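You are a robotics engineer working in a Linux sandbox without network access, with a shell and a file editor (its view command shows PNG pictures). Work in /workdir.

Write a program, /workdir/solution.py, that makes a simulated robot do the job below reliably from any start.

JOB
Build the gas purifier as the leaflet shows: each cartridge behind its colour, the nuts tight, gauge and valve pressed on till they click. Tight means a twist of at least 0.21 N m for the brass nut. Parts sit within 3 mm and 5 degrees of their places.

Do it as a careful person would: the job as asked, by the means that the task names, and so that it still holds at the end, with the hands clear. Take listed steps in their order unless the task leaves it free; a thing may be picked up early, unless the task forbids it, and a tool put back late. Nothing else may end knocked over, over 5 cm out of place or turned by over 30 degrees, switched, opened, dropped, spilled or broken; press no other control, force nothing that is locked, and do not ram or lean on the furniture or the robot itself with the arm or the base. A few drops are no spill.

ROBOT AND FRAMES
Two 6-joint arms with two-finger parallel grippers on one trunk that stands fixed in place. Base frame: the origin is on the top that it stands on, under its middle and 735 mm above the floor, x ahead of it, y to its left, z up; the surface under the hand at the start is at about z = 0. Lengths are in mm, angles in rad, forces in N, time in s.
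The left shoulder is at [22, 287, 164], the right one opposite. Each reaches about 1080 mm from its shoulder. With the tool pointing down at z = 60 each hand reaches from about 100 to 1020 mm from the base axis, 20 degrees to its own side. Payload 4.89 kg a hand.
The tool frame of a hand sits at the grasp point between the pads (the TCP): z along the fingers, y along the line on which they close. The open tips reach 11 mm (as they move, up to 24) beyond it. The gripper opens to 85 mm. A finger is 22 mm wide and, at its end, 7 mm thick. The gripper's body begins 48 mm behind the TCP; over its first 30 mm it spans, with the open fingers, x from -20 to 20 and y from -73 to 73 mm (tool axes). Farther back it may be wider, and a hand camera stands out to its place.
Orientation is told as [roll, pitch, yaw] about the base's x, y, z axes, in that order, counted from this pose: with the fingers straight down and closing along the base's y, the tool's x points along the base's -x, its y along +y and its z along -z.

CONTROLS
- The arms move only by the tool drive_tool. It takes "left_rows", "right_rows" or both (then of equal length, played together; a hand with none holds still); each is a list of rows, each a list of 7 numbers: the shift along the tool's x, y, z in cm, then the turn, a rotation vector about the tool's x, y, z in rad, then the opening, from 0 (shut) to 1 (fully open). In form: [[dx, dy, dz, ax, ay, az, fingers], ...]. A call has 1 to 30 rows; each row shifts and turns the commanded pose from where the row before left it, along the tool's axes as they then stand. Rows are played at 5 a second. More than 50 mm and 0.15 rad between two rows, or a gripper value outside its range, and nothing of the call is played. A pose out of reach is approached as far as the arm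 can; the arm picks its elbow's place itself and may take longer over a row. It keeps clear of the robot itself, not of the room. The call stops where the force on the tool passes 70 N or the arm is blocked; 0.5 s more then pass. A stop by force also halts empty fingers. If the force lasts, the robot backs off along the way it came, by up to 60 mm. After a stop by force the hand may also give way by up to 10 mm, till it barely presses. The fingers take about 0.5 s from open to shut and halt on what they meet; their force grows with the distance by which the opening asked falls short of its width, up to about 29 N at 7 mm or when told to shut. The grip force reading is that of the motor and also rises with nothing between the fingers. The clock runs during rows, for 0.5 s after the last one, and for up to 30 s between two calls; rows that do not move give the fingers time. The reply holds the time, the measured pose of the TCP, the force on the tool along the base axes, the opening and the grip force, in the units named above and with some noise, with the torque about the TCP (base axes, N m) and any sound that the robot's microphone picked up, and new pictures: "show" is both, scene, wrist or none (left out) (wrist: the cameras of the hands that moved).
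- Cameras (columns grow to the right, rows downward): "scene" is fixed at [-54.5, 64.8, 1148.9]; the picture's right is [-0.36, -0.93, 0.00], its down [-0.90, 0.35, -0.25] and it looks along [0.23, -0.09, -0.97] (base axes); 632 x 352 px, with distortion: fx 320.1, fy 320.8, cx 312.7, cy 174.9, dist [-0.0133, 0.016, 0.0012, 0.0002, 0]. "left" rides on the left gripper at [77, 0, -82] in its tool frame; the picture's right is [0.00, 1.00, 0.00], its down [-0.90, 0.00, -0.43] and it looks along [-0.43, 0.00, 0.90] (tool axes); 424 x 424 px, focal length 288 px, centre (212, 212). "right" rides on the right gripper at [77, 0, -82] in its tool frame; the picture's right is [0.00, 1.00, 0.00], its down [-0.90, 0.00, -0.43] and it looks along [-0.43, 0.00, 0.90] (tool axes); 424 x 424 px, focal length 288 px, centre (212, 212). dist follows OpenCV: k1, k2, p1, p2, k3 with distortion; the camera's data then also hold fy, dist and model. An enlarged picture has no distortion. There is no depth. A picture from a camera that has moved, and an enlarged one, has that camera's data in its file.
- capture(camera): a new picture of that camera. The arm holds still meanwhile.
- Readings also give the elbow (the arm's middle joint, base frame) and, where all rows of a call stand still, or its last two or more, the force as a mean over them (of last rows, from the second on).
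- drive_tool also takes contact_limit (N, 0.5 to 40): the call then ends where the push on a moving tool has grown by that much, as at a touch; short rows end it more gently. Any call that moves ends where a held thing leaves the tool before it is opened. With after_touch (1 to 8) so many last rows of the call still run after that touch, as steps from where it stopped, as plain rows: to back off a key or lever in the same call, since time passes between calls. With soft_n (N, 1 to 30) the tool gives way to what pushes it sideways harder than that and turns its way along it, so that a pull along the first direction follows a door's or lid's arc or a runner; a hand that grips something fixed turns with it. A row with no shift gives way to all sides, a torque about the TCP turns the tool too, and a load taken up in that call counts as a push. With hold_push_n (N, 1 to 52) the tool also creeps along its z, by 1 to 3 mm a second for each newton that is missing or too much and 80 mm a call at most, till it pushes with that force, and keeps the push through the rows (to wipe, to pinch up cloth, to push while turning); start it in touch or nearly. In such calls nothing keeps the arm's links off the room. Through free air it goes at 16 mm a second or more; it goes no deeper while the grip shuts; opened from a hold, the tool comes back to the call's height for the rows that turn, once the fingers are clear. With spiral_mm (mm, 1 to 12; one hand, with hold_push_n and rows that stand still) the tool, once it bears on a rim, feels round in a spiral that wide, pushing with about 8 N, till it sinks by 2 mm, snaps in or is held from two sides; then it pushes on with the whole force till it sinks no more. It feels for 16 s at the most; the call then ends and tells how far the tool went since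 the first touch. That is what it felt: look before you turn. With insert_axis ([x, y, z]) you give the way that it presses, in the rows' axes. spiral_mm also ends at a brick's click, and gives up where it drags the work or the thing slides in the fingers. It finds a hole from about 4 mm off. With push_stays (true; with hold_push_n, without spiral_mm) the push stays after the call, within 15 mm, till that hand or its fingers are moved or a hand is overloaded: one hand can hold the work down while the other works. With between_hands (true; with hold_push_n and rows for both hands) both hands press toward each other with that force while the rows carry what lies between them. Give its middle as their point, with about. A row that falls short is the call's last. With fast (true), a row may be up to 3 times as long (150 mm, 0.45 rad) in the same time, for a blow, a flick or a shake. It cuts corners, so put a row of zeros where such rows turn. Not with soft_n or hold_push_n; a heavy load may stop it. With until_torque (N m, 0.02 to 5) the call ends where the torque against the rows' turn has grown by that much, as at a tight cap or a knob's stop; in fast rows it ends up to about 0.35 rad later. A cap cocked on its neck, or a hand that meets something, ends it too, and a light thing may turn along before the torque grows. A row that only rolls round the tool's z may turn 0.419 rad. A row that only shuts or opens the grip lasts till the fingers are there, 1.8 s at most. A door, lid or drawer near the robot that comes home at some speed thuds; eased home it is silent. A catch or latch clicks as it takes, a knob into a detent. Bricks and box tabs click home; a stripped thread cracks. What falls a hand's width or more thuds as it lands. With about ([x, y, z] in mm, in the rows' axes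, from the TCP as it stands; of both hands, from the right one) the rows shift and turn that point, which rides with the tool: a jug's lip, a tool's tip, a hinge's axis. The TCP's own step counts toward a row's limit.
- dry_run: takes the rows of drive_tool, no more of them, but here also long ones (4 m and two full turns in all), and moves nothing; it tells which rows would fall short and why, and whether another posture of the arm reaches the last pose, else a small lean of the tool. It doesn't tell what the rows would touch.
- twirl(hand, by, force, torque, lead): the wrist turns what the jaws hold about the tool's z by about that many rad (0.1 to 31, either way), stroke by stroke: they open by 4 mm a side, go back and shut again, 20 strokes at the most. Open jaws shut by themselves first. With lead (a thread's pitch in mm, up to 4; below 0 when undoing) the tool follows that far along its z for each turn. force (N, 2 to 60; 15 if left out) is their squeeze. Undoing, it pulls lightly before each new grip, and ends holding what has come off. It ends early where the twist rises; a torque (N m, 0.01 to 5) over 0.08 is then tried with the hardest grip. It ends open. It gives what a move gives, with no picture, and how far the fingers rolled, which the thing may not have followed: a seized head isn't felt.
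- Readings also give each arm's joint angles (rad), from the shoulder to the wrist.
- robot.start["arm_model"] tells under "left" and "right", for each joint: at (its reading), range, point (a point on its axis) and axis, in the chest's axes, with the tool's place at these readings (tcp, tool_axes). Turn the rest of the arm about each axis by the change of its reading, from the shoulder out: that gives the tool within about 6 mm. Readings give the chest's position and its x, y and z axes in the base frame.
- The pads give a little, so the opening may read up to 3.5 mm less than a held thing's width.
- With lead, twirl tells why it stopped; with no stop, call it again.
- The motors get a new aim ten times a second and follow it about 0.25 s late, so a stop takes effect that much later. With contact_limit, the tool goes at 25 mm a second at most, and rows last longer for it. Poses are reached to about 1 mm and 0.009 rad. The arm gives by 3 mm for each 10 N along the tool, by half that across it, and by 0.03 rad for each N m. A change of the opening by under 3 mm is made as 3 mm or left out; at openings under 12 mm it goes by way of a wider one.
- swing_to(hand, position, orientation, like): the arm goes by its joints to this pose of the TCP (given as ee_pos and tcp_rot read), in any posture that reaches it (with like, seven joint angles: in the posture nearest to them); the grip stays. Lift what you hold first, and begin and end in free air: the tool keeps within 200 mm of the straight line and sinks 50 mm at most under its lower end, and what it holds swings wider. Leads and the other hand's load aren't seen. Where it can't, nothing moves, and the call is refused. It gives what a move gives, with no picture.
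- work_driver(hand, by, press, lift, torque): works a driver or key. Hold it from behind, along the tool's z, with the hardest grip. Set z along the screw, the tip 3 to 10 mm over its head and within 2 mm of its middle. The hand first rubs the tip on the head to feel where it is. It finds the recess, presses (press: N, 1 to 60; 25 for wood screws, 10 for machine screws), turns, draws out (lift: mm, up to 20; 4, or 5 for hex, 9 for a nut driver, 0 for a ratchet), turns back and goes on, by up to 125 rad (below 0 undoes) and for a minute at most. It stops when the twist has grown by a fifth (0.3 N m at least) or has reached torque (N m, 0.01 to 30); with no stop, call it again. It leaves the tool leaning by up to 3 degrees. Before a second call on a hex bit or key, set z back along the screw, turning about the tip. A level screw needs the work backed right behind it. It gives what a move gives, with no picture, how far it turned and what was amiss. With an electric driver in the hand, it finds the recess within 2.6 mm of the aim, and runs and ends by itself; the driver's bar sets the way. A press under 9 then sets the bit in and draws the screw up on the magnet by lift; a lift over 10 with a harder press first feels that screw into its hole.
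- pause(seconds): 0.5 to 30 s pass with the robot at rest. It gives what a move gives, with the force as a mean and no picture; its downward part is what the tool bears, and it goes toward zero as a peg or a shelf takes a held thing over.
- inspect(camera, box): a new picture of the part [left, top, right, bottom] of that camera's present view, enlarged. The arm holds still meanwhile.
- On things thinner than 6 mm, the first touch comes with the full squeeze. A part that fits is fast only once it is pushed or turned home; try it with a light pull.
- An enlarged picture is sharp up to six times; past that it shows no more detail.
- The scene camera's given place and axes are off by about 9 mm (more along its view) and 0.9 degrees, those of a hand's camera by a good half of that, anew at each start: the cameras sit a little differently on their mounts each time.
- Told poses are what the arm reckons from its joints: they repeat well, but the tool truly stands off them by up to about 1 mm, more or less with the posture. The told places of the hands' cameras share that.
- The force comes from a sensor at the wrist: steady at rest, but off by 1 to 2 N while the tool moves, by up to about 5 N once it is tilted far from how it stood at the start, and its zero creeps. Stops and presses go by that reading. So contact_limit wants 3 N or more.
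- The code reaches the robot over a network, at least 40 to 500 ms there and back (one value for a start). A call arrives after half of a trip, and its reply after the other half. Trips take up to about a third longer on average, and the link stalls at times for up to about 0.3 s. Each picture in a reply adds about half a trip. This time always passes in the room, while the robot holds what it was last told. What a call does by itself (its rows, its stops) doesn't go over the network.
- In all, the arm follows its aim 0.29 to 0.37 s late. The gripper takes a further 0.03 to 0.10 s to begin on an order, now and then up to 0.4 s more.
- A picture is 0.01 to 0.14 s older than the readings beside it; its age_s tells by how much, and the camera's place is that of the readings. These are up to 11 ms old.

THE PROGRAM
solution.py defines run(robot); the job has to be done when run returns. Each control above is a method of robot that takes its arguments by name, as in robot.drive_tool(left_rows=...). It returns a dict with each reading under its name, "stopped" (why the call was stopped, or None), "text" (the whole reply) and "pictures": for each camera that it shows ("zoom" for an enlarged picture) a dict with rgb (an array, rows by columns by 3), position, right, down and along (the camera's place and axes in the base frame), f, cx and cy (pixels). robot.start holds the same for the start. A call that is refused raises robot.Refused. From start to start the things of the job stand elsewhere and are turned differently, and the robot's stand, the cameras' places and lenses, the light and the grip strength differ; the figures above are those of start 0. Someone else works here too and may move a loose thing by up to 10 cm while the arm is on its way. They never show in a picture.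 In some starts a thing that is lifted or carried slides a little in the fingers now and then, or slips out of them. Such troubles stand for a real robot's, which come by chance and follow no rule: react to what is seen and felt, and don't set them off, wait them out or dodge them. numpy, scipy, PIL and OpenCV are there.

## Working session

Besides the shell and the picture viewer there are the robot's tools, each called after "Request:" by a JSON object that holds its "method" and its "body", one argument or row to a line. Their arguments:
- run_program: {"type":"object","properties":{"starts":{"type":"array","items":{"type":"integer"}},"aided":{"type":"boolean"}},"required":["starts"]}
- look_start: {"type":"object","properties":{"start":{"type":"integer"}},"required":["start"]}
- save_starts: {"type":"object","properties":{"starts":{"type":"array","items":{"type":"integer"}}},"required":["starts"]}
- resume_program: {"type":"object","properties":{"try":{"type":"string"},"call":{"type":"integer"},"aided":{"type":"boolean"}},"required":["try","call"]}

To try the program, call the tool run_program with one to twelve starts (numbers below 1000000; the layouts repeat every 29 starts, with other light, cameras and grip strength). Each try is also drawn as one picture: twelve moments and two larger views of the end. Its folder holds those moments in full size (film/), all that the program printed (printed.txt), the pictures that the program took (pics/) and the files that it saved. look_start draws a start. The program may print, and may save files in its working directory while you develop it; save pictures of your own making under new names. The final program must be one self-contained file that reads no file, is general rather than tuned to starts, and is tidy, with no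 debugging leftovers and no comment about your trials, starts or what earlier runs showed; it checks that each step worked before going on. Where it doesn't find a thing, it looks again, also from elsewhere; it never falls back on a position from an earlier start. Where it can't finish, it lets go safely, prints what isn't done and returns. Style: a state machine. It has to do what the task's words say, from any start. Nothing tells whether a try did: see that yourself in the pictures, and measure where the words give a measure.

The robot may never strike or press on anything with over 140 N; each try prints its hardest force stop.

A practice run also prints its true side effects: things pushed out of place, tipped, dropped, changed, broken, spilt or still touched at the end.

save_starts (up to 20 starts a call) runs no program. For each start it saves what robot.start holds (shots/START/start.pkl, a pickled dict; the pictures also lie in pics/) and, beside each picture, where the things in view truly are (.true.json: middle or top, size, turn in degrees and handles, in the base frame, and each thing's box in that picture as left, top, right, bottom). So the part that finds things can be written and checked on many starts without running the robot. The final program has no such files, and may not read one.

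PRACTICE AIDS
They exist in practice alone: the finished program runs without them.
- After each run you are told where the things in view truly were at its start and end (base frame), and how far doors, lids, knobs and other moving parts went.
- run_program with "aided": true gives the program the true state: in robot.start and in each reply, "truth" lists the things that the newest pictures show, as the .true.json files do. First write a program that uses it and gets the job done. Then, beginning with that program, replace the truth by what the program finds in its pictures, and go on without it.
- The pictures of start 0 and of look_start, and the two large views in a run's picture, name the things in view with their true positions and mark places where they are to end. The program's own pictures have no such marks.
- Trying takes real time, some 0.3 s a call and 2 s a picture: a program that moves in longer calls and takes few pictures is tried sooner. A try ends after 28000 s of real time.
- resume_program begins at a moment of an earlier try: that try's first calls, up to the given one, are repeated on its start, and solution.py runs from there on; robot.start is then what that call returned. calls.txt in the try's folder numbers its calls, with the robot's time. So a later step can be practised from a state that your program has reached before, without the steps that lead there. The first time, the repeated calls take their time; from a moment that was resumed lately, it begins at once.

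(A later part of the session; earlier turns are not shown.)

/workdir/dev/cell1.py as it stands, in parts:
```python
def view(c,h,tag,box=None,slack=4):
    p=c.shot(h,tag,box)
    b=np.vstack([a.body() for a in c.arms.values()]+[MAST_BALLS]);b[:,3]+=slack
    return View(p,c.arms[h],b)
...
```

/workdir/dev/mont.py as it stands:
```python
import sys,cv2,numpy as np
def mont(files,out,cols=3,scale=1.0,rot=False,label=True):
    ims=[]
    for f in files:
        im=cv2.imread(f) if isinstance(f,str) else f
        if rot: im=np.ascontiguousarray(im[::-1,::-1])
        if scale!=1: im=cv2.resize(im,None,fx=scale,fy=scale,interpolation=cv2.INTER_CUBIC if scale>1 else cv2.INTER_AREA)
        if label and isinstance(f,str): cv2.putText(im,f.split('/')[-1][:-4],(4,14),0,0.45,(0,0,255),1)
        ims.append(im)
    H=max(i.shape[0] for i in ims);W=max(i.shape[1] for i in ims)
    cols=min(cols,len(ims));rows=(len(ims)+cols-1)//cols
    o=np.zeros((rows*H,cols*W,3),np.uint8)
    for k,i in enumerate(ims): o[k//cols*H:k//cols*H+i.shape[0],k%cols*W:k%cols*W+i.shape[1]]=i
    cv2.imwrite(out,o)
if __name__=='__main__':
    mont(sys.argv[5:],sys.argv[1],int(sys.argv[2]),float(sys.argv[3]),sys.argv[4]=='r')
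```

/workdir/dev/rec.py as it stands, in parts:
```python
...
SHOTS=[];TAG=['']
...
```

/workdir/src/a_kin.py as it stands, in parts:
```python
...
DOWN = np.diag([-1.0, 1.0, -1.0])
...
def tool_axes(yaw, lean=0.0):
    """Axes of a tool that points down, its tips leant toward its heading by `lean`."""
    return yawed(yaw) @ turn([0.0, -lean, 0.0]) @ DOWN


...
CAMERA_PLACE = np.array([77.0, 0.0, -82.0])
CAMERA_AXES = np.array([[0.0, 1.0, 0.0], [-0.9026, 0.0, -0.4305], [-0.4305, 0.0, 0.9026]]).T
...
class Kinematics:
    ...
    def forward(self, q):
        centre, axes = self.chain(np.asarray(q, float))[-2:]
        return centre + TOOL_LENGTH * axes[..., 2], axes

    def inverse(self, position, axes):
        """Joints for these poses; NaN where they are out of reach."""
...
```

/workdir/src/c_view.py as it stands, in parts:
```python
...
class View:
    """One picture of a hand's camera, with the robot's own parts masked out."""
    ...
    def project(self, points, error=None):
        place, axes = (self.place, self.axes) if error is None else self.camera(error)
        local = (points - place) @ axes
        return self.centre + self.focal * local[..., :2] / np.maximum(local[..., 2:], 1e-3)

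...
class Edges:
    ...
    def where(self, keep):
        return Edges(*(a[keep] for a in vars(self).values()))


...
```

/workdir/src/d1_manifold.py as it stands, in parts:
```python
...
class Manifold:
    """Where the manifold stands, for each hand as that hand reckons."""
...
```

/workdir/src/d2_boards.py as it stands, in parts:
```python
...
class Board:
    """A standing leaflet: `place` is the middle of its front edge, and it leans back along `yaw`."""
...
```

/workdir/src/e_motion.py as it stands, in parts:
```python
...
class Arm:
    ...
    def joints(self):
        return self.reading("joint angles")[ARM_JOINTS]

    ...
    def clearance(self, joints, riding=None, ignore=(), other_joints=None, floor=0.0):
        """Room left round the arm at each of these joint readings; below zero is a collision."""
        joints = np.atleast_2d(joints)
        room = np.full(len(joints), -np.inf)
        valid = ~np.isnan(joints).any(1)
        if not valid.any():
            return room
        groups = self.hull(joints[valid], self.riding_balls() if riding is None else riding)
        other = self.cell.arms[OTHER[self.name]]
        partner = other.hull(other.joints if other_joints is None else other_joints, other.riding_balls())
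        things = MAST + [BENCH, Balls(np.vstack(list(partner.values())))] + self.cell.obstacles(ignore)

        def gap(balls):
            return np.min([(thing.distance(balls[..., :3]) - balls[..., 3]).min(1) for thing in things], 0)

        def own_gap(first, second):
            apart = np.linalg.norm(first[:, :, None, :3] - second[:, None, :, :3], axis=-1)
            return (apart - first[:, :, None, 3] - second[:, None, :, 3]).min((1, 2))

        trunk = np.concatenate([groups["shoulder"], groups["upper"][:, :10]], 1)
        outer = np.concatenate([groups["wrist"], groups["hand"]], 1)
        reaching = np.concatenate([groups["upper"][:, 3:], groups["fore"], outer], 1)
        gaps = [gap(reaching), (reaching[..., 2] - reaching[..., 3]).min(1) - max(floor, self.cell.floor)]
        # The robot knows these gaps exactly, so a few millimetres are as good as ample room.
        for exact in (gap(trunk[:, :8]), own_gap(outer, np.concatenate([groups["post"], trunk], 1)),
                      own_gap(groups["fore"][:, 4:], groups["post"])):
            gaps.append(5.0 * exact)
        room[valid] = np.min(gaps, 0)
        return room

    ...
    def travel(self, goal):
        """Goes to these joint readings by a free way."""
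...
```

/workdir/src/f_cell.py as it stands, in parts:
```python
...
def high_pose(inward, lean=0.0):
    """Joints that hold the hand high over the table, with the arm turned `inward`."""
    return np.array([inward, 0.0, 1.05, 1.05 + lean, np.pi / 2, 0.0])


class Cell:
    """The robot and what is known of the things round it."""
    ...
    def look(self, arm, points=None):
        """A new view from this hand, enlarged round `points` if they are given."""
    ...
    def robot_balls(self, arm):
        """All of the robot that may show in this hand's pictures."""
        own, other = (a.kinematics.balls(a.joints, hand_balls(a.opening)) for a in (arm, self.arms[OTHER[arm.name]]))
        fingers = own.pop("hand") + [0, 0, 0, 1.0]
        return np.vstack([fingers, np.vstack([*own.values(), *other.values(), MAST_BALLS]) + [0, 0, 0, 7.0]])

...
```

```bash
cd /workdir && for f in rec s1 p3 sh lay off; do echo "#### $f"; cat dev/$f.py; done; cat mk.sh; python3 dev/lay.py
```

```text
#### rec
import pickle,time
SHOTS=[];TAG=['']
_call=Cell.call
def _rec(s,name,**kw):
    r=_call(s,name,**kw)
    ex=[l for l in r['text'].split('\n') if not l.startswith(('t:','left_','right_','chest','truth','taken','head pan','hardest','stops so','stopped')) and 'joints allow' not in l]
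    if name in('capture','inspect'):
        p=dict(list(r['pictures'].values())[0]);p.update(tag=TAG[0],cam=kw['camera'],read={k:v for k,v in s.readings.items() if k.startswith(('left','right'))},truth=r.get('truth'),t=s.readings['t'],err=s.arms[kw['camera']].mount_error.copy())
        SHOTS.append(p)
    elif ex or (r['stopped'] and 'as much as was asked' not in r['stopped']): LOG('  ',name,r.get('t'),(r['stopped'] or '')[:100],ex)
    return r
Cell.call=_rec
_log=open('log.txt','w')
def LOG(*a): print(*a,file=_log,flush=True)
#### s1
OV={'left':[(0.5,-0.6),(0.5,-0.1),(0,-0.1),(0,-0.55),(-0.7,-0.6)],'right':[(-0.6,-0.6),(0,-0.55),(0,-0.1),(0.6,-0.1),(0.6,-0.6),(1.15,-0.6),(1.15,-0.2)]}
def run(robot):
    c=Cell(robot);V=[]
    try:
        for a in c.arms.values(): a.travel(high_pose(a.joints[0]))
        c.arms['right'].travel(high_pose(-0.3))
        for h in HANDS:
            a=c.arms[h]
            for k,o in enumerate(OV[h]):
                TAG[0]=f'ov{k}';a.travel(high_pose(*o));V.append(c.look(a))
            a.travel(high_pose(-0.3))
        m=c.manifold=Manifold(max([spot_manifold(v) for v in V],key=lambda f:f[1])[0])
        for v in V: m.add_view(v)
        m.calibrate(c.arms)
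        for v in V: v.refresh()
        P=raised_points(V);c.boards=find_boards(P[m.envelope().distance(P)>20]);c.floor=0
        n={}
        for h in HANDS:
            a=c.arms[h];n[h]=0
            for k,(dy,lean,dist) in enumerate([(-2.4,0,290),(-1.3,0,370),(-1.2,0,260),(0,0,260),(0,0.3,330),(1.2,0,260),(1.3,0,370),(2.4,0,290)]):
                if c.go_to_see(a,m.point([-20,0,55]),m.yaw+dy,dist,lean):
                    TAG[0]=f'cal{k}';n[h]+=m.add_view(c.look(a,m.envelope().corners()))
            a.travel(high_pose(-0.3))
        r=m.calibrate(c.arms)
        print(round(r,2),n,m.values.round(2),[(b.place.round().tolist()[:2],round(float(b.yaw),2),round(b.half_width)) for b in c.boards])
        pickle.dump(dict(err={h:a.mount_error for h,a in c.arms.items()},values=m.values,by_hand=m.by_hand,boards=[vars(t) for t in c.boards]),open('cal.pkl','wb'))
    finally: pickle.dump(SHOTS,open('shots.pkl','wb'))
#### p3
def run(robot):
    c=Cell(robot);L,R=c.arms['left'],c.arms['right']
    for a in c.arms.values(): a.travel(high_pose(a.joints[0]))
    L.travel(np.array([0.3,0,0.5,0.5,np.pi/2,0]));c.floor=0
    c.boards=[Board(np.array([481.,6,0]),0.08,214)];c.manifold=Manifold([304,-120,0])
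    try:
        for yaw,T in((0.9,(420,-330,15)),(1.5,(420,-330,15))):
            ax=tool_axes(yaw,0.85);p=np.array(T)-ax@(270*CAMERA_AXES[:,2]+CAMERA_PLACE);q=R.kinematics.inverse(p,ax);print(p,R.clearance(q));R.travel(q)
            for n,t in(('nut',(380,-327,9)),('gauge',(420,-267,18)),('valve',(373,-429,20)),('lid',(525,-289,10))):
                TAG[0]=n;c.look(R,np.array(t)+np.array([[0,0,-5.],[0,0,5]]))
    finally: pickle.dump(SHOTS,open('shots.pkl','wb'))
#### sh
import pickle,sys
sys.path.insert(0,'dev')
from mont import mont
import cv2
S=pickle.load(open(sys.argv[1]+'/shots.pkl','rb'));cols=int(sys.argv[2]);tags=sys.argv[3:]
ims=[]
for p in S:
    if not tags or any(p['tag'].startswith(t) for t in tags):
        im=p['rgb'][:,:,::-1].copy();cv2.putText(im,p['cam'][0]+' '+p['tag'],(4,14),0,.5,(0,0,255),1);ims.append(im)
mont(ims,'v/a.png',cols,1.0 if cols<=3 else 3/cols)
#### lay
import json,glob,pickle,numpy as np
def truth(n):
    T={}
    ns=[int(p.split('/')[1]) for p in glob.glob('shots/*')]
    for m in ns:
        if m%29!=n%29: continue
        for f in glob.glob(f'shots/{m}/pics/*.true.json'):
            d=json.load(open(f))
            for t in (d if isinstance(d,list) else d.get('things',d)):
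                c=t.get('centre') or t.get('top')
                T[(t['name'],round(c[0]/8),round(c[1]/8))]=t
    out=[]
    for t in T.values():
        c=t.get('centre') or t.get('top')
        if not any(o['name']==t['name'] and np.hypot(*(np.array(o.get('centre') or o.get('top'))[:2]-c[:2]))<10 for o in out): out.append(t)
    return out
if __name__=='__main__':
    ab={'drying cartridge':'Cb','oxygen cartridge':'Co','carbon cartridge':'Ck','column sleeve':'S','column lid':'L','brass nut':'N','pressure gauge':'G','relief valve':'V','purifier leaflet':'leaf'}
    for n in range(29):
        T=truth(n)
        print(n,' '.join(f"{ab[t['name']]}{'*' if t.get('tilt') else ''}({t['centre'][0]:.0f},{t['centre'][1]:.0f}{',%d'%t['yaw'] if 'leaf' in t['name'] else ''})" for t in sorted(T,key=lambda t:list(ab).index(t['name']) if t['name'] in ab else 99) if t['name'] in ab))
#### off
import pickle,json,sys,glob,time,os
sys.path.insert(0,'dev')
from mont import mont
for f in sorted(glob.glob('src/[a-e]*.py')): exec(compile(open(f).read(),f,'exec'))
class FakeRobot: pass
class FCell:
    def __init__(s,start=None):
        s.robot=FakeRobot();s.robot.start=start or pickle.load(open('shots/0/start.pkl','rb'));s.readings=s.robot.start;s.floor=0;s.arms={h:Arm(s,h) for h in HANDS}
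    def obstacles(s,ignore=()): return []
    def view(s,p,slack=5):
        s.readings=p['read'];arm=s.arms[p['cam']]
        b=np.vstack([a.body() for a in s.arms.values()]+[MAST_BALLS]);b[:,3]+=slack
        v=View(p,arm,b);v.tag=p['tag'];v.pic=p;return v
def draw(view,pts,col=(0,0,255),im=None,k=2):
    if im is None:
        im=cv2.resize(np.clip(view.rgb[:,:,::-1]*np.where(view.open,1,.6)[...,None]+np.where(view.open,0,1)[...,None]*np.array([0,40,0]),0,255).astype(np.uint8),None,fx=k,fy=k,interpolation=cv2.INTER_CUBIC)
    for u in view.project(pts):
        if np.abs(u).max()<5000: cv2.circle(im,tuple(np.round(((u+.5)*k-.5)*8).astype(int)),7,col,-1,cv2.LINE_AA,3)
    return im
#!/bin/sh
cd /workdir && cat src/*.py dev/rec.py dev/$1.py > solution.py && python3 -m py_compile solution.py
0 Cb(266,184) Co(121,237) Ck(182,70) S(516,293) S(77,89) S(340,82) L(433,-536) L(277,-545) L(49,-283) N(144,-283) N(237,-331) N(219,-415) G(410,-311) V*(296,-439) leaf(593,-102,-90)
1 Co(333,501) Ck(353,241) S(405,-104) S(525,332) S(170,199) L(127,-64) L(264,-376) L(142,-157) N(270,-184) N(301,-277) N(156,-294) G(334,-194) V*(461,-259) leaf(580,5,-88)
2 Cb(320,140) Co(271,270) Ck(174,76) S(416,22) S(163,173) S(392,252) L(118,-39) L(408,-58) L(342,-505) N(348,-236) N(266,-328) N(312,-418) G(411,-290) V(378,-399) leaf(566,-138,-91)
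3 Cb(350,291) Co(293,318) Ck(157,122) S(146,-48) S(369,179) S(347,383) L(397,-125) L(118,-129) L(57,-256) N(223,-219) N(339,-193) N(325,-340) G(317,-256) V(399,-266) leaf(568,-131,-83)
4 Cb(307,149) Co(167,179) Ck(216,122) S(117,79) S(409,72) S(501,99) L(398,-153) L(346,-389) L(425,-452) N(197,-293) N(113,-270) N(195,-467) G(399,-300) V(256,-325) leaf(565,-181,-93)
5 Cb(187,90) Co(282,256) Ck(286,137) S(439,57) S(401,180) S(160,287) L(322,-414) L(427,-40) L(192,-342) N(339,-300) N(192,-257) G(447,-254) V(507,-271) leaf(605,-22,-91)
6 Cb(151,267) Co(241,327) Ck(175,139) S(371,319) S(237,516) S(413,172) L(63,-252) L(416,-29) L(233,-446) N(335,-158) N(129,-134) N(170,-216) G(395,-192) V(468,-226) leaf(591,42,-90)
7 Cb(357,244) Co(225,259) Ck(255,84) S(185,-126) S(164,90) S(412,168) L(314,-439) L(304,-352) L(394,-192) N(171,-262) N(238,-344) N(149,-313) G(361,-274) V*(472,-359) leaf(578,-81,-89)
8 Cb(268,171) Co(228,268) Ck(172,4) S(343,70) S(113,93) S(269,350) L(525,-289) L(135,-72) N(252,-345) N(380,-327) G(420,-267) V(373,-429) leaf(573,10,-86)
9 Cb(192,35) Co(311,265) Ck(216,96) S(73,-92) S(306,90) S(400,26) L(168,-34) L(501,-409) L(379,-218) N(118,-222) N(239,-390) N(290,-477) G(311,-342) V*(323,-409) leaf(575,-93,-99)
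10 Cb(167,219) Co(297,309) Ck(111,17) S(125,-114) S(99,100) S(416,336) L(435,-414) L(324,-424) L(45,-246) N(142,-230) N(272,-331) N(206,-335) G(484,-274) V(342,-347) leaf(546,39,-101)
11 Cb(103,243) Co(334,333) Ck(357,229) S(404,115) S(442,321) S(132,62) L(323,-276) L(157,-304) L(194,-456) N(195,-140) N(191,-207) N(230,-318) G(313,-195) V(397,-152) leaf(585,-9,-92)
12 Cb(122,209) Co(251,311) Ck(298,189) S(186,-26) S(319,307) S(100,133) L(75,-118) L(287,-502) L(409,-70) N(218,-255) N(181,-372) N(299,-413) G(312,-259) V(379,-338) leaf(583,-62,-84)
13 Cb(391,167) Co(222,253) Ck(215,104) S(186,-168) S(149,18) S(318,285) L(408,-187) L(203,-299) N(305,-302) N(111,-286) G(407,-302) V(286,-377) leaf(576,-109,-91)
14 Cb(210,194) Co(147,292) Ck(166,8) S(85,184) S(316,206) S(103,-59) L(251,-525) L(457,-431) L(236,-312) N(94,-227) N(172,-385) N(173,-278) G(361,-311) V*(376,-405) leaf(540,-36,-90)
15 Cb(313,258) Co(207,310) Ck(151,61) S(394,-80) S(78,51) S(323,118) L(241,-524) L(322,-479) N(343,-290) N(136,-324) N(197,-368) G(285,-269) V(458,-348) leaf(551,-94,-88)
16 Cb(298,344) Co(219,299) Ck(338,194) S(318,425) S(140,188) S(425,273) L(137,21) L(416,-87) L(387,-286) N(178,-120) N(111,-217) N(286,-340) G(288,-257) V(405,-191) leaf(589,-75,-91)
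17 Cb(222,203) Co(196,291) Ck(235,131) S(423,135) S(313,464) S(404,-80) L(336,-477) L(129,-216) L(118,-299) N(168,-117) N(282,-296) N(240,-361) G(348,-236) V(274,-224) leaf(588,-111,-87)
18 Cb(225,262) Ck(307,124) S(175,-76) S(83,-65) S(436,156) L(365,-241) L(231,-407) L(158,-314) N(177,-192) N(126,-210) N(309,-432) G(287,-315) V*(415,-393) leaf(555,-119,-87)
19 Cb(183,132) Co(355,208) Ck(301,183) S(180,-129) S(177,201) S(430,-35) L(272,-277) L(216,-448) L(445,-525) N(172,-211) N(146,-290) G(382,-301) V(408,-364) leaf(598,7,-88)
20 Cb(314,270) Co(365,465) Ck(133,194) S(403,3) S(372,90) S(167,284) L(110,-22) L(110,-228) L(381,-104) N(292,-171) N(249,-256) N(199,-211) G(314,-260) V*(445,-171) leaf(568,87,-96)
21 Cb(304,373) Co(296,597) Ck(212,352) S(422,249) S(164,234) S(374,449) L(147,-256) L(147,106) L(357,-320) N(161,-24) N(339,-77) N(202,-106) G(293,-141) V(405,-63) leaf(585,158,-86)
22 Cb(169,2) Co(189,165) Ck(328,101) S(402,87) S(62,106) S(443,348) L(382,4) L(395,-278) L(70,-195) N(243,-310) G(306,-380) V*(435,-395) leaf(580,-113,-96)
23 Cb(220,6) Co(250,-179) Ck(292,17) S(534,13) S(388,-104) S(368,-251) L(578,412) L(582,581) L(908,406) N(663,201) N(751,197) N(847,314) G(625,355) V*(695,450) leaf(279,334,53)
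24 Cb(179,80) Co(92,167) Ck(82,-178) S(312,190) S(357,1) S(245,-2) L(355,-458) L(328,-223) L(368,-328) N(291,-395) N(215,-424) N(165,-522) G(453,-387) V(363,-528) leaf(531,-115,-86)
25 Cb(345,135) Co(324,286) Ck(280,209) S(85,175) S(154,8) S(156,153) L(118,-92) L(46,-252) L(485,-452) N(173,-236) N(226,-321) N(225,-423) G(323,-327) V(467,-320) leaf(566,-20,-94)
26 Cb(171,172) Ck(291,192) S(418,221) S(181,71) S(413,398) L(455,-475) L(410,-352) L(154,-186) N(290,-206) N(228,-281) N(155,-337) G(303,-264) V*(333,-371) leaf(577,-131,-90)
27 Cb(230,233) Co(347,282) Ck(124,69) S(415,-5) S(364,100) S(211,402) L(401,-122) L(226,-260) L(311,-489) N(113,-219) N(294,-275) N(183,-359) G(432,-311) V*(413,-389) leaf(583,9,-91)
28 Cb(327,151) Co(290,274) Ck(129,-43) S(165,-178) S(87,183) S(152,273) L(191,-377) L(362,-553) N(234,-317) N(377,-296) N(236,-485) G(323,-359) V(398,-435) leaf(578,-166,-95)
```

View /workdir/start0/pics/000_scene.png

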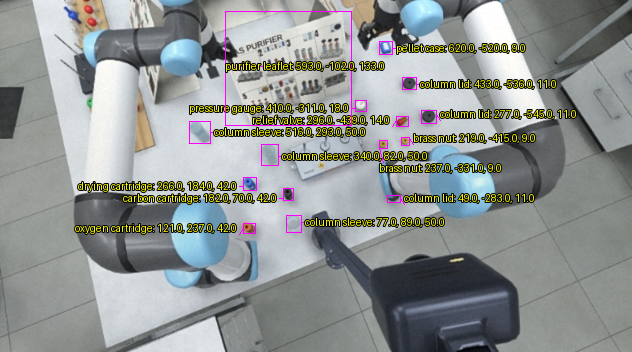

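```bash
cd /workdir && python3 - <<'E'
import re
s=open('src/e_motion.py').read()
old='''        reaching = np.concatenate([groups["upper"][:, 3:], groups["fore"], outer], 1)
        gaps = [gap(reaching), (reaching[..., 2] - reaching[..., 3]).min(1) - max(floor, self.cell.floor)]
'''
new='''        reaching = np.concatenate([groups["fore"], outer], 1)
        gaps = [gap(reaching), gap(groups["upper"][:, 3:]),
                (reaching[..., 2] - reaching[..., 3]).min(1) - max(floor, self.cell.floor)]
'''
assert old in s
open('src/e_motion.py','w').write(s.replace(old,new))
E
./mk.sh p3; cat shots/8/pics/000_right.true.json | head -c 2500; ls shots/8/pics
```

```text
{"time_s": 0.0, "things": [{"name": "drying cartridge", "centre": [268.0, 171.0, 42.0], "size": [30.0, 30.0, 84.0], "yaw": 11.0, "tilt": 0, "foot_top_z": [0.0, 84.0]}, {"name": "column sleeve", "centre": [343.0, 70.0, 50.0], "size": [47.0, 47.0, 100.0], "yaw": 79.0, "tilt": 0, "foot_top_z": [0.0, 100.0]}, {"name": "column lid", "centre": [525.0, -289.0, 11.0], "size": [50.0, 50.0, 21.0], "yaw": -87.0, "tilt": 0, "foot_top_z": [0.0, 21.0], "box": [267, 63, 308, 106]}, {"name": "oxygen cartridge", "centre": [228.0, 268.0, 42.0], "size": [30.0, 30.0, 84.0], "yaw": -104.0, "tilt": 0, "foot_top_z": [0.0, 84.0]}, {"name": "column sleeve", "centre": [113.0, 93.0, 50.0], "size": [47.0, 47.0, 100.0], "yaw": 37.0, "tilt": 0, "foot_top_z": [0.0, 100.0]}, {"name": "column lid", "centre": [135.0, -72.0, 11.0], "size": [50.0, 50.0, 21.0], "yaw": -47.0, "tilt": 0, "foot_top_z": [0.0, 21.0]}, {"name": "carbon cartridge", "centre": [172.0, 4.0, 42.0], "size": [30.0, 30.0, 84.0], "yaw": 89.0, "tilt": 0, "foot_top_z": [0.0, 84.0]}, {"name": "column sleeve", "centre": [269.0, 350.0, 50.0], "size": [47.0, 47.0, 100.0], "yaw": -52.0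, "tilt": 0, "foot_top_z": [0.0, 100.0]}, {"name": "brass nut", "centre": [252.0, -345.0, 9.0], "size": [28.0, 28.0, 17.0], "yaw": -54.0, "tilt": 0, "foot_top_z": [0.0, 17.0]}, {"name": "brass nut", "centre": [380.0, -327.0, 9.0], "size": [28.0, 28.0, 17.0], "yaw": 76.0, "tilt": 0, "foot_top_z": [0.0, 17.0]}, {"name": "pressure gauge", "centre": [420.0, -267.0, 18.0], "size": [40.0, 40.0, 36.0], "yaw": 48.0, "tilt": 0, "foot_top_z": [0.0, 36.0], "box": [308, 0, 326, 4]}, {"name": "relief valve", "centre": [373.0, -429.0, 20.0], "size": [28.0, 28.0, 40.0], "yaw": -100.0, "tilt": 0, "foot_top_z": [0.0, 40.0]}, {"name": "purifier leaflet", "centre": [573.0, 10.0, 133.0], "size": [420.0, 193.0, 265.0], "yaw": -86.0, "tilt": 0, "foot_top_z": [0.0, 265.0], "box": [336, 52, 424, 197]}, {"name": "pellet case", "centre": [620.0, -520.0, 9.0], "size": [48.0, 36.0, 18.0], "yaw": -8.0, "tilt": 0, "foot_top_z": [0.0, 18.0], "box": [105, 137, 134, 175]}, {"name": "brown sample box lid flap", "centre": [704.0, -570.0, 2.0], "handles": [[692.0, -570.0, 2.0]], "moves": "turns", "axis": [0.0, 1.0, 0.0], "pivot": [724.0, -570.0, 2.0], "now": 0.0, "shut_open": [90.0, 0.0], "box": [55, 194, 144, 218]}, {"name": "brown sample box right lid wing", "centre": [792.0, -475.0, 2.0], "handles": [[781.0, -461.0, 2.0]], "moves": "turns", "axis": [1.0, 0.0, 0.0], "pivot": [795.0, 000_left.json
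000_left.png
000_left.true.json
000_right.json
000_right.png
000_right.true.json
000_scene.json
000_scene.png
000_scene.true.json
```

Request:
{"method": "run_program", "body": {
  "starts": [8],
  "aided": true
}}

```text
start 8: the program crashed; ended at 7 s after 3 calls; force stops 0; side effects: none; picture: runs/020_start8/film.png
truly, at the start (base frame, mm): drying cartridge middle [268.0, 171.0, 42.0], turned 11.0 degrees; column sleeve middle [343.0, 70.0, 50.0], turned 79.0 degrees; column lid middle [525.0, -289.0, 11.0], turned -87.0 degrees; oxygen cartridge middle [228.0, 268.0, 42.0], turned -104.0 degrees; column sleeve middle [113.0, 93.0, 50.0], turned 37.0 degrees; column lid middle [135.0, -72.0, 11.0], turned -47.0 degrees; carbon cartridge middle [172.0, 4.0, 42.0], turned 89.0 degrees; column sleeve middle [269.0, 350.0, 50.0], turned -52.0 degrees; brass nut middle [252.0, -345.0, 9.0], turned -54.0 degrees; brass nut middle [380.0, -327.0, 9.0], turned 76.0 degrees; pressure gauge middle [420.0, -267.0, 18.0], turned 48.0 degrees; relief valve middle [373.0, -429.0, 20.0], turned -100.0 degrees; purifier leaflet middle [573.0, 10.0, 133.0], turned -86.0 degrees; pellet case middle [620.0, -520.0, 9.0], turned -8.0 degrees; brown sample box lid flap middle [704.0, -570.0, 2.0], turned to 0.0 degrees (shut 90.0, open 0.0); brown sample box right lid wing middle [792.0, -475.0, 2.0], turned to 0.0 degrees (shut 90.0, open 0.0)
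truly, at the end (base frame, mm): drying cartridge middle [268.0, 171.0, 42.0], turned 11.0 degrees; column sleeve middle [343.0, 70.0, 50.0], turned 79.0 degrees; column lid middle [525.0, -289.0, 11.0], turned -87.0 degrees; oxygen cartridge middle [228.0, 268.0, 42.0], turned -104.0 degrees; column sleeve middle [113.0, 93.0, 50.0], turned 37.0 degrees; column lid middle [135.0, -72.0, 11.0], turned -47.0 degrees; carbon cartridge middle [172.0, 4.0, 42.0], turned 89.0 degrees; column sleeve middle [269.0, 350.0, 50.0], turned -52.0 degrees; brass nut middle [252.0, -345.0, 9.0], turned -54.0 degrees; brass nut middle [380.0, -327.0, 9.0], turned 76.0 degrees; pressure gauge middle [420.0, -267.0, 18.0], turned 48.0 degrees; relief valve middle [373.0, -429.0, 20.0], turned -100.0 degrees
truly, parts that move: brown sample box lid flap turns from 90 (shut) to 0 (open) degrees: 0 at the start, 0 to 0 on the way, 0 at the end; brown sample box right lid wing turns from 90 (shut) to 0 (open) degrees: 0 at the start, 0 to 0 on the way, 0 at the end
[ 328.38837679 -445.44513981   92.24410796] [-170.20675891]
Traceback (most recent call last):
  File "solution.py", line 1044, in run
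    ax=tool_axes(yaw,0.85);p=np.array(T)-ax@(270*CAMERA_AXES[:,2]+CAMERA_PLACE);q=R.kinematics.inverse(p,ax);print(p,R.clearance(q));R.travel(q)
                                                                                                                                     ~~~~~~~~^^^
  File "solution.py", line 930, in travel
    raise Trouble(f"the {self.name} arm finds no free way")
<run_path>.Trouble: the right arm finds no free way
```

```bash
cd /workdir && cat > dev/off.py <<'E'
import pickle,json,sys,glob,time,os
sys.path.insert(0,'dev')
from mont import mont
for f in sorted(glob.glob('src/*.py')): exec(compile(open(f).read(),f,'exec'))
class FakeRobot:
    Refused=KeyError
    def __init__(s,n=0): s.start=pickle.load(open(f'shots/{n}/start.pkl','rb'))
def fcell(n=0):
    c=Cell(FakeRobot(n));c.floor=0;return c
def fview(c,p):
    c.readings=p['read'];arm=c.arms[p['cam']]
    v=View(p,arm,c.robot_balls(arm));v.tag=p['tag'];v.pic=p;return v
def setq(c,h,q,opening=85):
    a=c.arms[h];p,ax=a.kinematics.forward(np.array(q,float));r=dict(c.readings)
    r[h+'_joint angles']=[q[0],q[1],0,*q[2:]];r[h+'_ee_pos']=p;r[h+'_tcp_rot']=Rotation.from_matrix(ax@DOWN).as_euler('xyz');r[h+'_opening']=opening;c.readings=r
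def draw(view,pts,col=(0,0,255),im=None,k=2):
    if im is None:
        im=cv2.resize(np.clip(view.rgb[:,:,::-1]*np.where(view.open,1,.6)[...,None]+np.where(view.open,0,1)[...,None]*np.array([0,40,0]),0,255).astype(np.uint8),None,fx=k,fy=k,interpolation=cv2.INTER_CUBIC)
    for u in view.project(pts):
        if np.abs(u).max()<5000: cv2.circle(im,tuple(np.round(((u+.5)*k-.5)*8).astype(int)),7,col,-1,cv2.LINE_AA,3)
    return im
E
cat > /tmp/t.py <<'E'
exec(open('dev/off.py').read())
c=fcell(8);setq(c,'left',[0.3,0,0.5,0.5,np.pi/2,0]);R=c.arms['right']
c.boards=[Board(np.array([481.,6,0]),0.08,214)];c.manifold=Manifold([304,-120,0])
for T in ((420,-330,15),):
  for lean in (0.7,0.85,1.0):
    for yaw in np.arange(-3,3.1,0.3):
        ax=tool_axes(yaw,lean);p=np.array(T)-ax@(300*CAMERA_AXES[:,2]+CAMERA_PLACE);q=R.kinematics.inverse(p,ax)
        r=R.clearance(q)[0]
        if r>0: print(lean,round(yaw,1),p.round(),round(r))
E
python3 /tmp/t.py
```

```text
0.7 -1.8 [ 457. -173.  126.] 36
0.7 -1.5 [ 409. -169.  126.] 32
0.7 -0.9 [ 320. -203.  126.] 16
0.7 1.2 [ 361. -481.  126.] 112
0.7 1.5 [ 409. -491.  126.] 112
0.7 1.8 [ 457. -487.  126.] 112
0.7 2.1 [ 502. -469.  126.] 112
0.7 2.4 [ 539. -439.  126.] 112
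0.85 -1.8 [ 460. -158.  100.] 16
0.85 -1.5 [ 408. -154.  100.] 26
0.85 1.2 [ 356. -494.  100.] 75
0.85 1.5 [ 408. -506.  100.] 75
0.85 1.8 [ 460. -502.  100.] 75
0.85 2.1 [ 509. -482.  100.] 75
0.85 2.4 [ 550. -449.  100.] 75
1.0 -1.5 [ 407. -143.   73.] 26
1.0 -0.6 [ 266. -224.   73.] 1
1.0 1.2 [ 352. -504.   73.] 29
1.0 1.5 [ 407. -517.   73.] 29
1.0 1.8 [ 462. -512.   73.] 29
1.0 2.1 [ 514. -491.   73.] 29
1.0 2.4 [ 558. -456.   73.] 29
```

```bash
cd /workdir && sed -i 's/for yaw,T in ((0.9,(420,-330,15)),(1.5,(420,-330,15))):/for yaw,T in ((1.8,(420,-330,25)),(2.4,(420,-330,25))):/; s/tool_axes(yaw,0.85);p=np.array(T)-ax@(270/tool_axes(yaw,1.0);p=np.array(T)-ax@(300/' dev/p3.py && ./mk.sh p3
```

```text
(no output)
```

Request:
{"method": "run_program", "body": {
  "starts": [8],
  "aided": true
}}

```text
start 8: the program crashed; ended at 7 s after 3 calls; force stops 0; side effects: none; picture: runs/021_start8/film.png
truly, at the start (base frame, mm): drying cartridge middle [268.0, 171.0, 42.0], turned 11.0 degrees; column sleeve middle [343.0, 70.0, 50.0], turned 79.0 degrees; column lid middle [525.0, -289.0, 11.0], turned -87.0 degrees; oxygen cartridge middle [228.0, 268.0, 42.0], turned -104.0 degrees; column sleeve middle [113.0, 93.0, 50.0], turned 37.0 degrees; column lid middle [135.0, -72.0, 11.0], turned -47.0 degrees; carbon cartridge middle [172.0, 4.0, 42.0], turned 89.0 degrees; column sleeve middle [269.0, 350.0, 50.0], turned -52.0 degrees; brass nut middle [252.0, -345.0, 9.0], turned -54.0 degrees; brass nut middle [380.0, -327.0, 9.0], turned 76.0 degrees; pressure gauge middle [420.0, -267.0, 18.0], turned 48.0 degrees; relief valve middle [373.0, -429.0, 20.0], turned -100.0 degrees; purifier leaflet middle [573.0, 10.0, 133.0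], turned -86.0 degrees; pellet case middle [620.0, -520.0, 9.0], turned -8.0 degrees; brown sample box lid flap middle [704.0, -570.0, 2.0], turned to 0.0 degrees (shut 90.0, open 0.0); brown sample box right lid wing middle [792.0, -475.0, 2.0], turned to 0.0 degrees (shut 90.0, open 0.0)
truly, at the end (base frame, mm): drying cartridge middle [268.0, 171.0, 42.0], turned 11.0 degrees; column sleeve middle [343.0, 70.0, 50.0], turned 79.0 degrees; column lid middle [525.0, -289.0, 11.0], turned -87.0 degrees; oxygen cartridge middle [228.0, 268.0, 42.0], turned -104.0 degrees; column sleeve middle [113.0, 93.0, 50.0], turned 37.0 degrees; column lid middle [135.0, -72.0, 11.0], turned -47.0 degrees; carbon cartridge middle [172.0, 4.0, 42.0], turned 89.0 degrees; column sleeve middle [269.0, 350.0, 50.0], turned -52.0 degrees; brass nut middle [252.0, -345.0, 9.0], turned -54.0 degrees; brass nut middle [380.0, -327.0, 9.0], turned 76.0 degrees; pressure gauge middle [420.0, -267.0, 18.0], turned 48.0 degrees; relief valve middle [373.0, -429.0, 20.0], turned -100.0 degrees
truly, parts that move: brown sample box lid flap turns from 90 (shut) to 0 (open) degrees: 0 at the start, 0 to 0 on the way, 0 at the end; brown sample box right lid wing turns from 90 (shut) to 0 (open) degrees: 0 at the start, 0 to 0 on the way, 0 at the end
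[ 303.74050037 -476.50536382   73.11555744] [-111.69604201]
Traceback (most recent call last):
  File "solution.py", line 1044, in run
    ax=tool_axes(yaw,1.0);p=np.array(T)-ax@(300*CAMERA_AXES[:,2]+CAMERA_PLACE);q=R.kinematics.inverse(p,ax);print(p,R.clearance(q));R.travel(q)
                                                                                                                                    ~~~~~~~~^^^
  File "solution.py", line 930, in travel
    raise Trouble(f"the {self.name} arm finds no free way")
<run_path>.Trouble: the right arm finds no free way
```

```bash
cd /workdir && python3 dev/sh.py runs/021_start8 4
```

```text
Traceback (most recent call last):
  File "/workdir/dev/sh.py", line 10, in <module>
    mont(ims,'v/a.png',cols,1.0 if cols<=3 else 3/cols)
    ~~~~^^^^^^^^^^^^^^^^^^^^^^^^^^^^^^^^^^^^^^^^^^^^^^^
  File "/workdir/dev/mont.py", line 10, in mont
    H=max(i.shape[0] for i in ims);W=max(i.shape[1] for i in ims)
ValueError: max() iterable argument is empty
```

View /workdir/v/a.png

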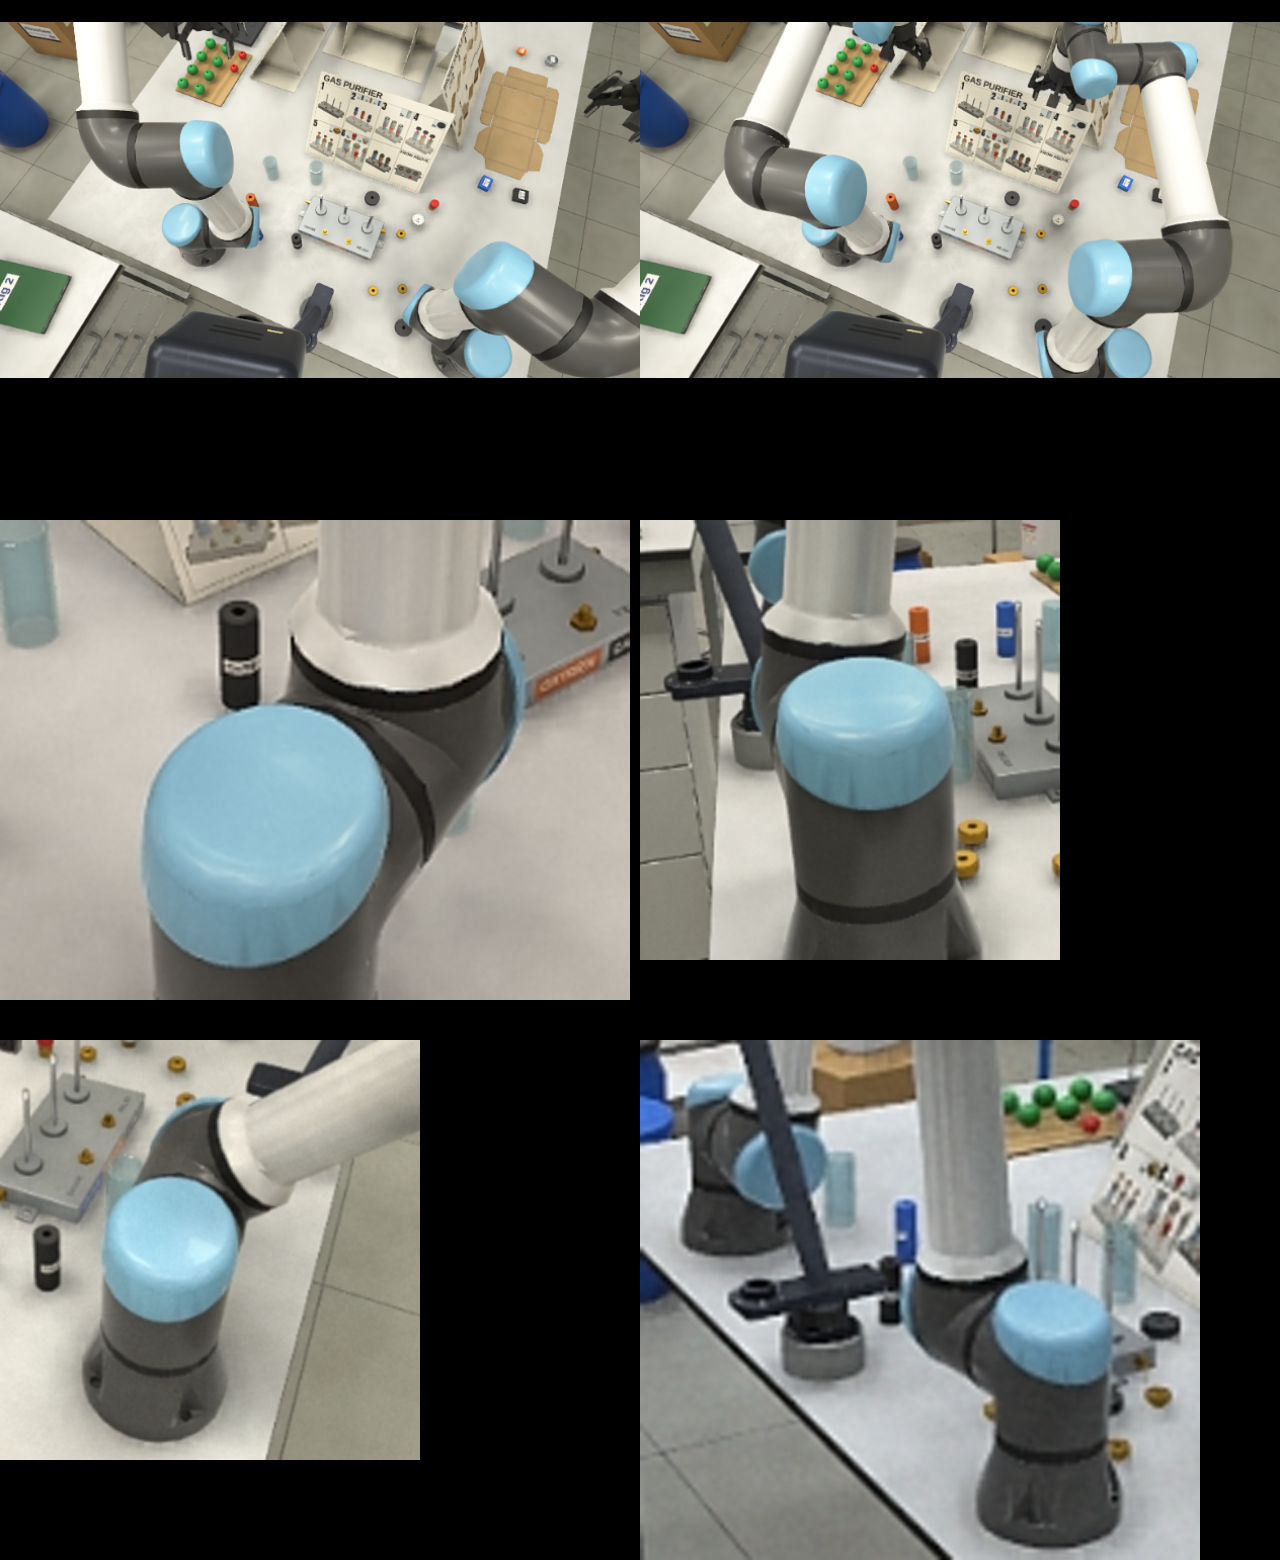

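```bash
cd /workdir && cat > dev/p3.py <<'E'
def run(robot):
    c=Cell(robot);L,R=c.arms['left'],c.arms['right']
    for a in c.arms.values(): a.travel(high_pose(a.joints[0]))
    L.travel(np.array([0.3,0,0.5,0.5,np.pi/2,0]));c.floor=0
    c.boards=[Board(np.array([481.,6,0]),0.08,214)];c.manifold=Manifold([304,-120,0])
    try:
        for yaw in (1.8,2.4):
            T=(420,-330,25)
            ax=tool_axes(yaw,1.0);p=np.array(T)-ax@(300*CAMERA_AXES[:,2]+CAMERA_PLACE);q=R.kinematics.inverse(p,ax);print(p,R.clearance(q));R.travel(q)
            for n,t in(('nut',(380,-327,9)),('gauge',(420,-267,18)),('valve',(373,-429,20)),('lid',(525,-289,10))):
                TAG[0]=n;c.look(R,np.array(t)+np.array([[0,0,-15.],[0,0,15]]))
    finally: pickle.dump(SHOTS,open('shots.pkl','wb'))
E
./mk.sh p3
```

```text
(no output)
```

Request:
{"method": "run_program", "body": {
  "starts": [8],
  "aided": true
}}

```text
start 8: the program ran to its end; ended at 22 s after 14 calls; force stops 0; side effects: none; picture: runs/022_start8/film.png
truly, at the start (base frame, mm): drying cartridge middle [268.0, 171.0, 42.0], turned 11.0 degrees; column sleeve middle [343.0, 70.0, 50.0], turned 79.0 degrees; column lid middle [525.0, -289.0, 11.0], turned -87.0 degrees; oxygen cartridge middle [228.0, 268.0, 42.0], turned -104.0 degrees; column sleeve middle [113.0, 93.0, 50.0], turned 37.0 degrees; column lid middle [135.0, -72.0, 11.0], turned -47.0 degrees; carbon cartridge middle [172.0, 4.0, 42.0], turned 89.0 degrees; column sleeve middle [269.0, 350.0, 50.0], turned -52.0 degrees; brass nut middle [252.0, -345.0, 9.0], turned -54.0 degrees; brass nut middle [380.0, -327.0, 9.0], turned 76.0 degrees; pressure gauge middle [420.0, -267.0, 18.0], turned 48.0 degrees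; relief valve middle [373.0, -429.0, 20.0], turned -100.0 degrees; purifier leaflet middle [573.0, 10.0, 133.0], turned -86.0 degrees; pellet case middle [620.0, -520.0, 9.0], turned -8.0 degrees; brown sample box lid flap middle [704.0, -570.0, 2.0], turned to 0.0 degrees (shut 90.0, open 0.0); brown sample box right lid wing middle [792.0, -475.0, 2.0], turned to 0.0 degrees (shut 90.0, open 0.0)
truly, at the end (base frame, mm): drying cartridge middle [268.0, 171.0, 42.0], turned 11.0 degrees; column sleeve middle [343.0, 70.0, 50.0], turned 79.0 degrees; column lid middle [525.0, -289.0, 11.0], turned -87.0 degrees; oxygen cartridge middle [228.0, 268.0, 42.0], turned -104.0 degrees; column sleeve middle [113.0, 93.0, 50.0], turned 37.0 degrees; column lid middle [135.0, -72.0, 11.0], turned -47.0 degrees; carbon cartridge middle [172.0, 4.0, 42.0], turned 89.0 degrees; column sleeve middle [269.0, 350.0, 50.0], turned -52.0 degrees; column lid middle [169.0, -552.0, 11.0], turned -139.0 degrees; brass nut middle [122.0, -290.0, 9.0], turned -99.0 degrees; brass nut middle [252.0, -345.0, 9.0], turned -54.0 degrees; brass nut middle [380.0, -327.0, 9.0], turned 76.0 degrees; pressure gauge middle [420.0, -267.0, 18.0], turned 48.0 degrees; relief valve middle [373.0, -429.0, 20.0], turned -100.0 degrees; pellet case middle [620.0, -520.0, 9.0], turned -8.0 degrees; brown sample box lid flap middle [704.0, -570.0, 2.0], turned to 0.0 degrees (shut 90.0, open 0.0)
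truly, parts that move: brown sample box lid flap turns from 90 (shut) to 0 (open) degrees: 0 at the start, 0 to 0 on the way, 0 at the end; brown sample box right lid wing turns from 90 (shut) to 0 (open) degrees: 0 at the start, 0 to 0 on the way, 0 at the end
[ 462.49353001 -512.13838912   83.11555744] [38.84131839]
[ 557.91449425 -456.33164749   83.11555744] [38.84131839]
```

```bash
cd /workdir && python3 dev/sh.py runs/022_start8 4
```

```text
(no output)
```

View /workdir/v/a.png

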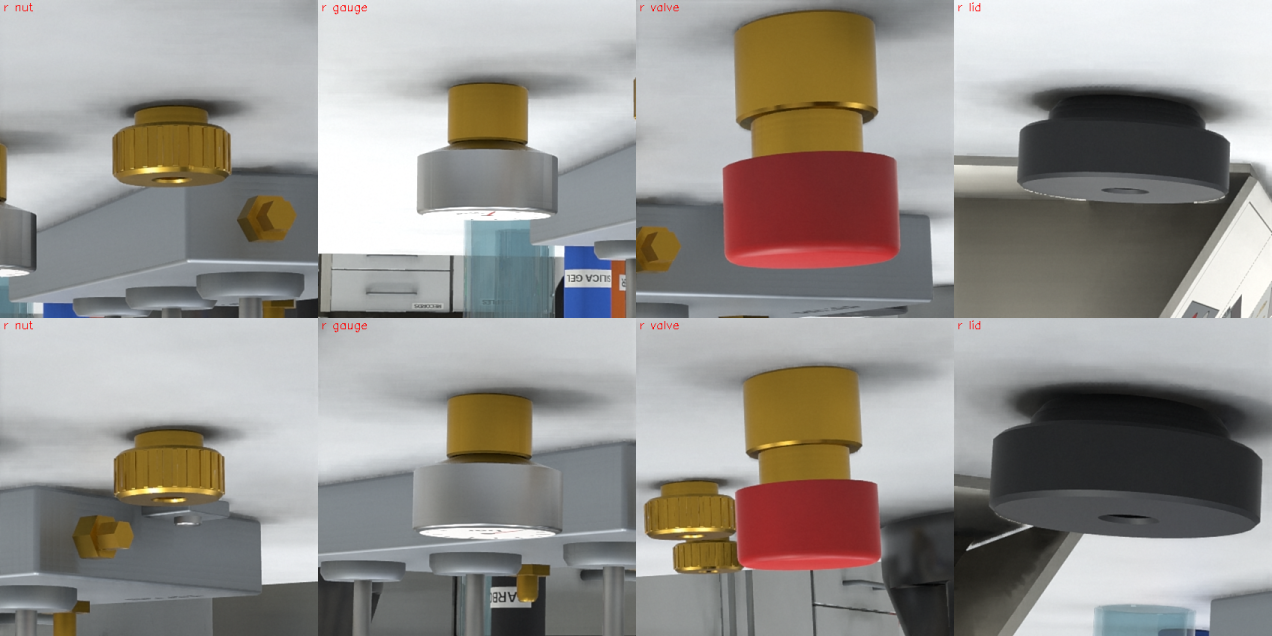

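```bash
cd /workdir
python3 dev/sh.py runs/016_start116 4 ov
```

```text
(no output)
```

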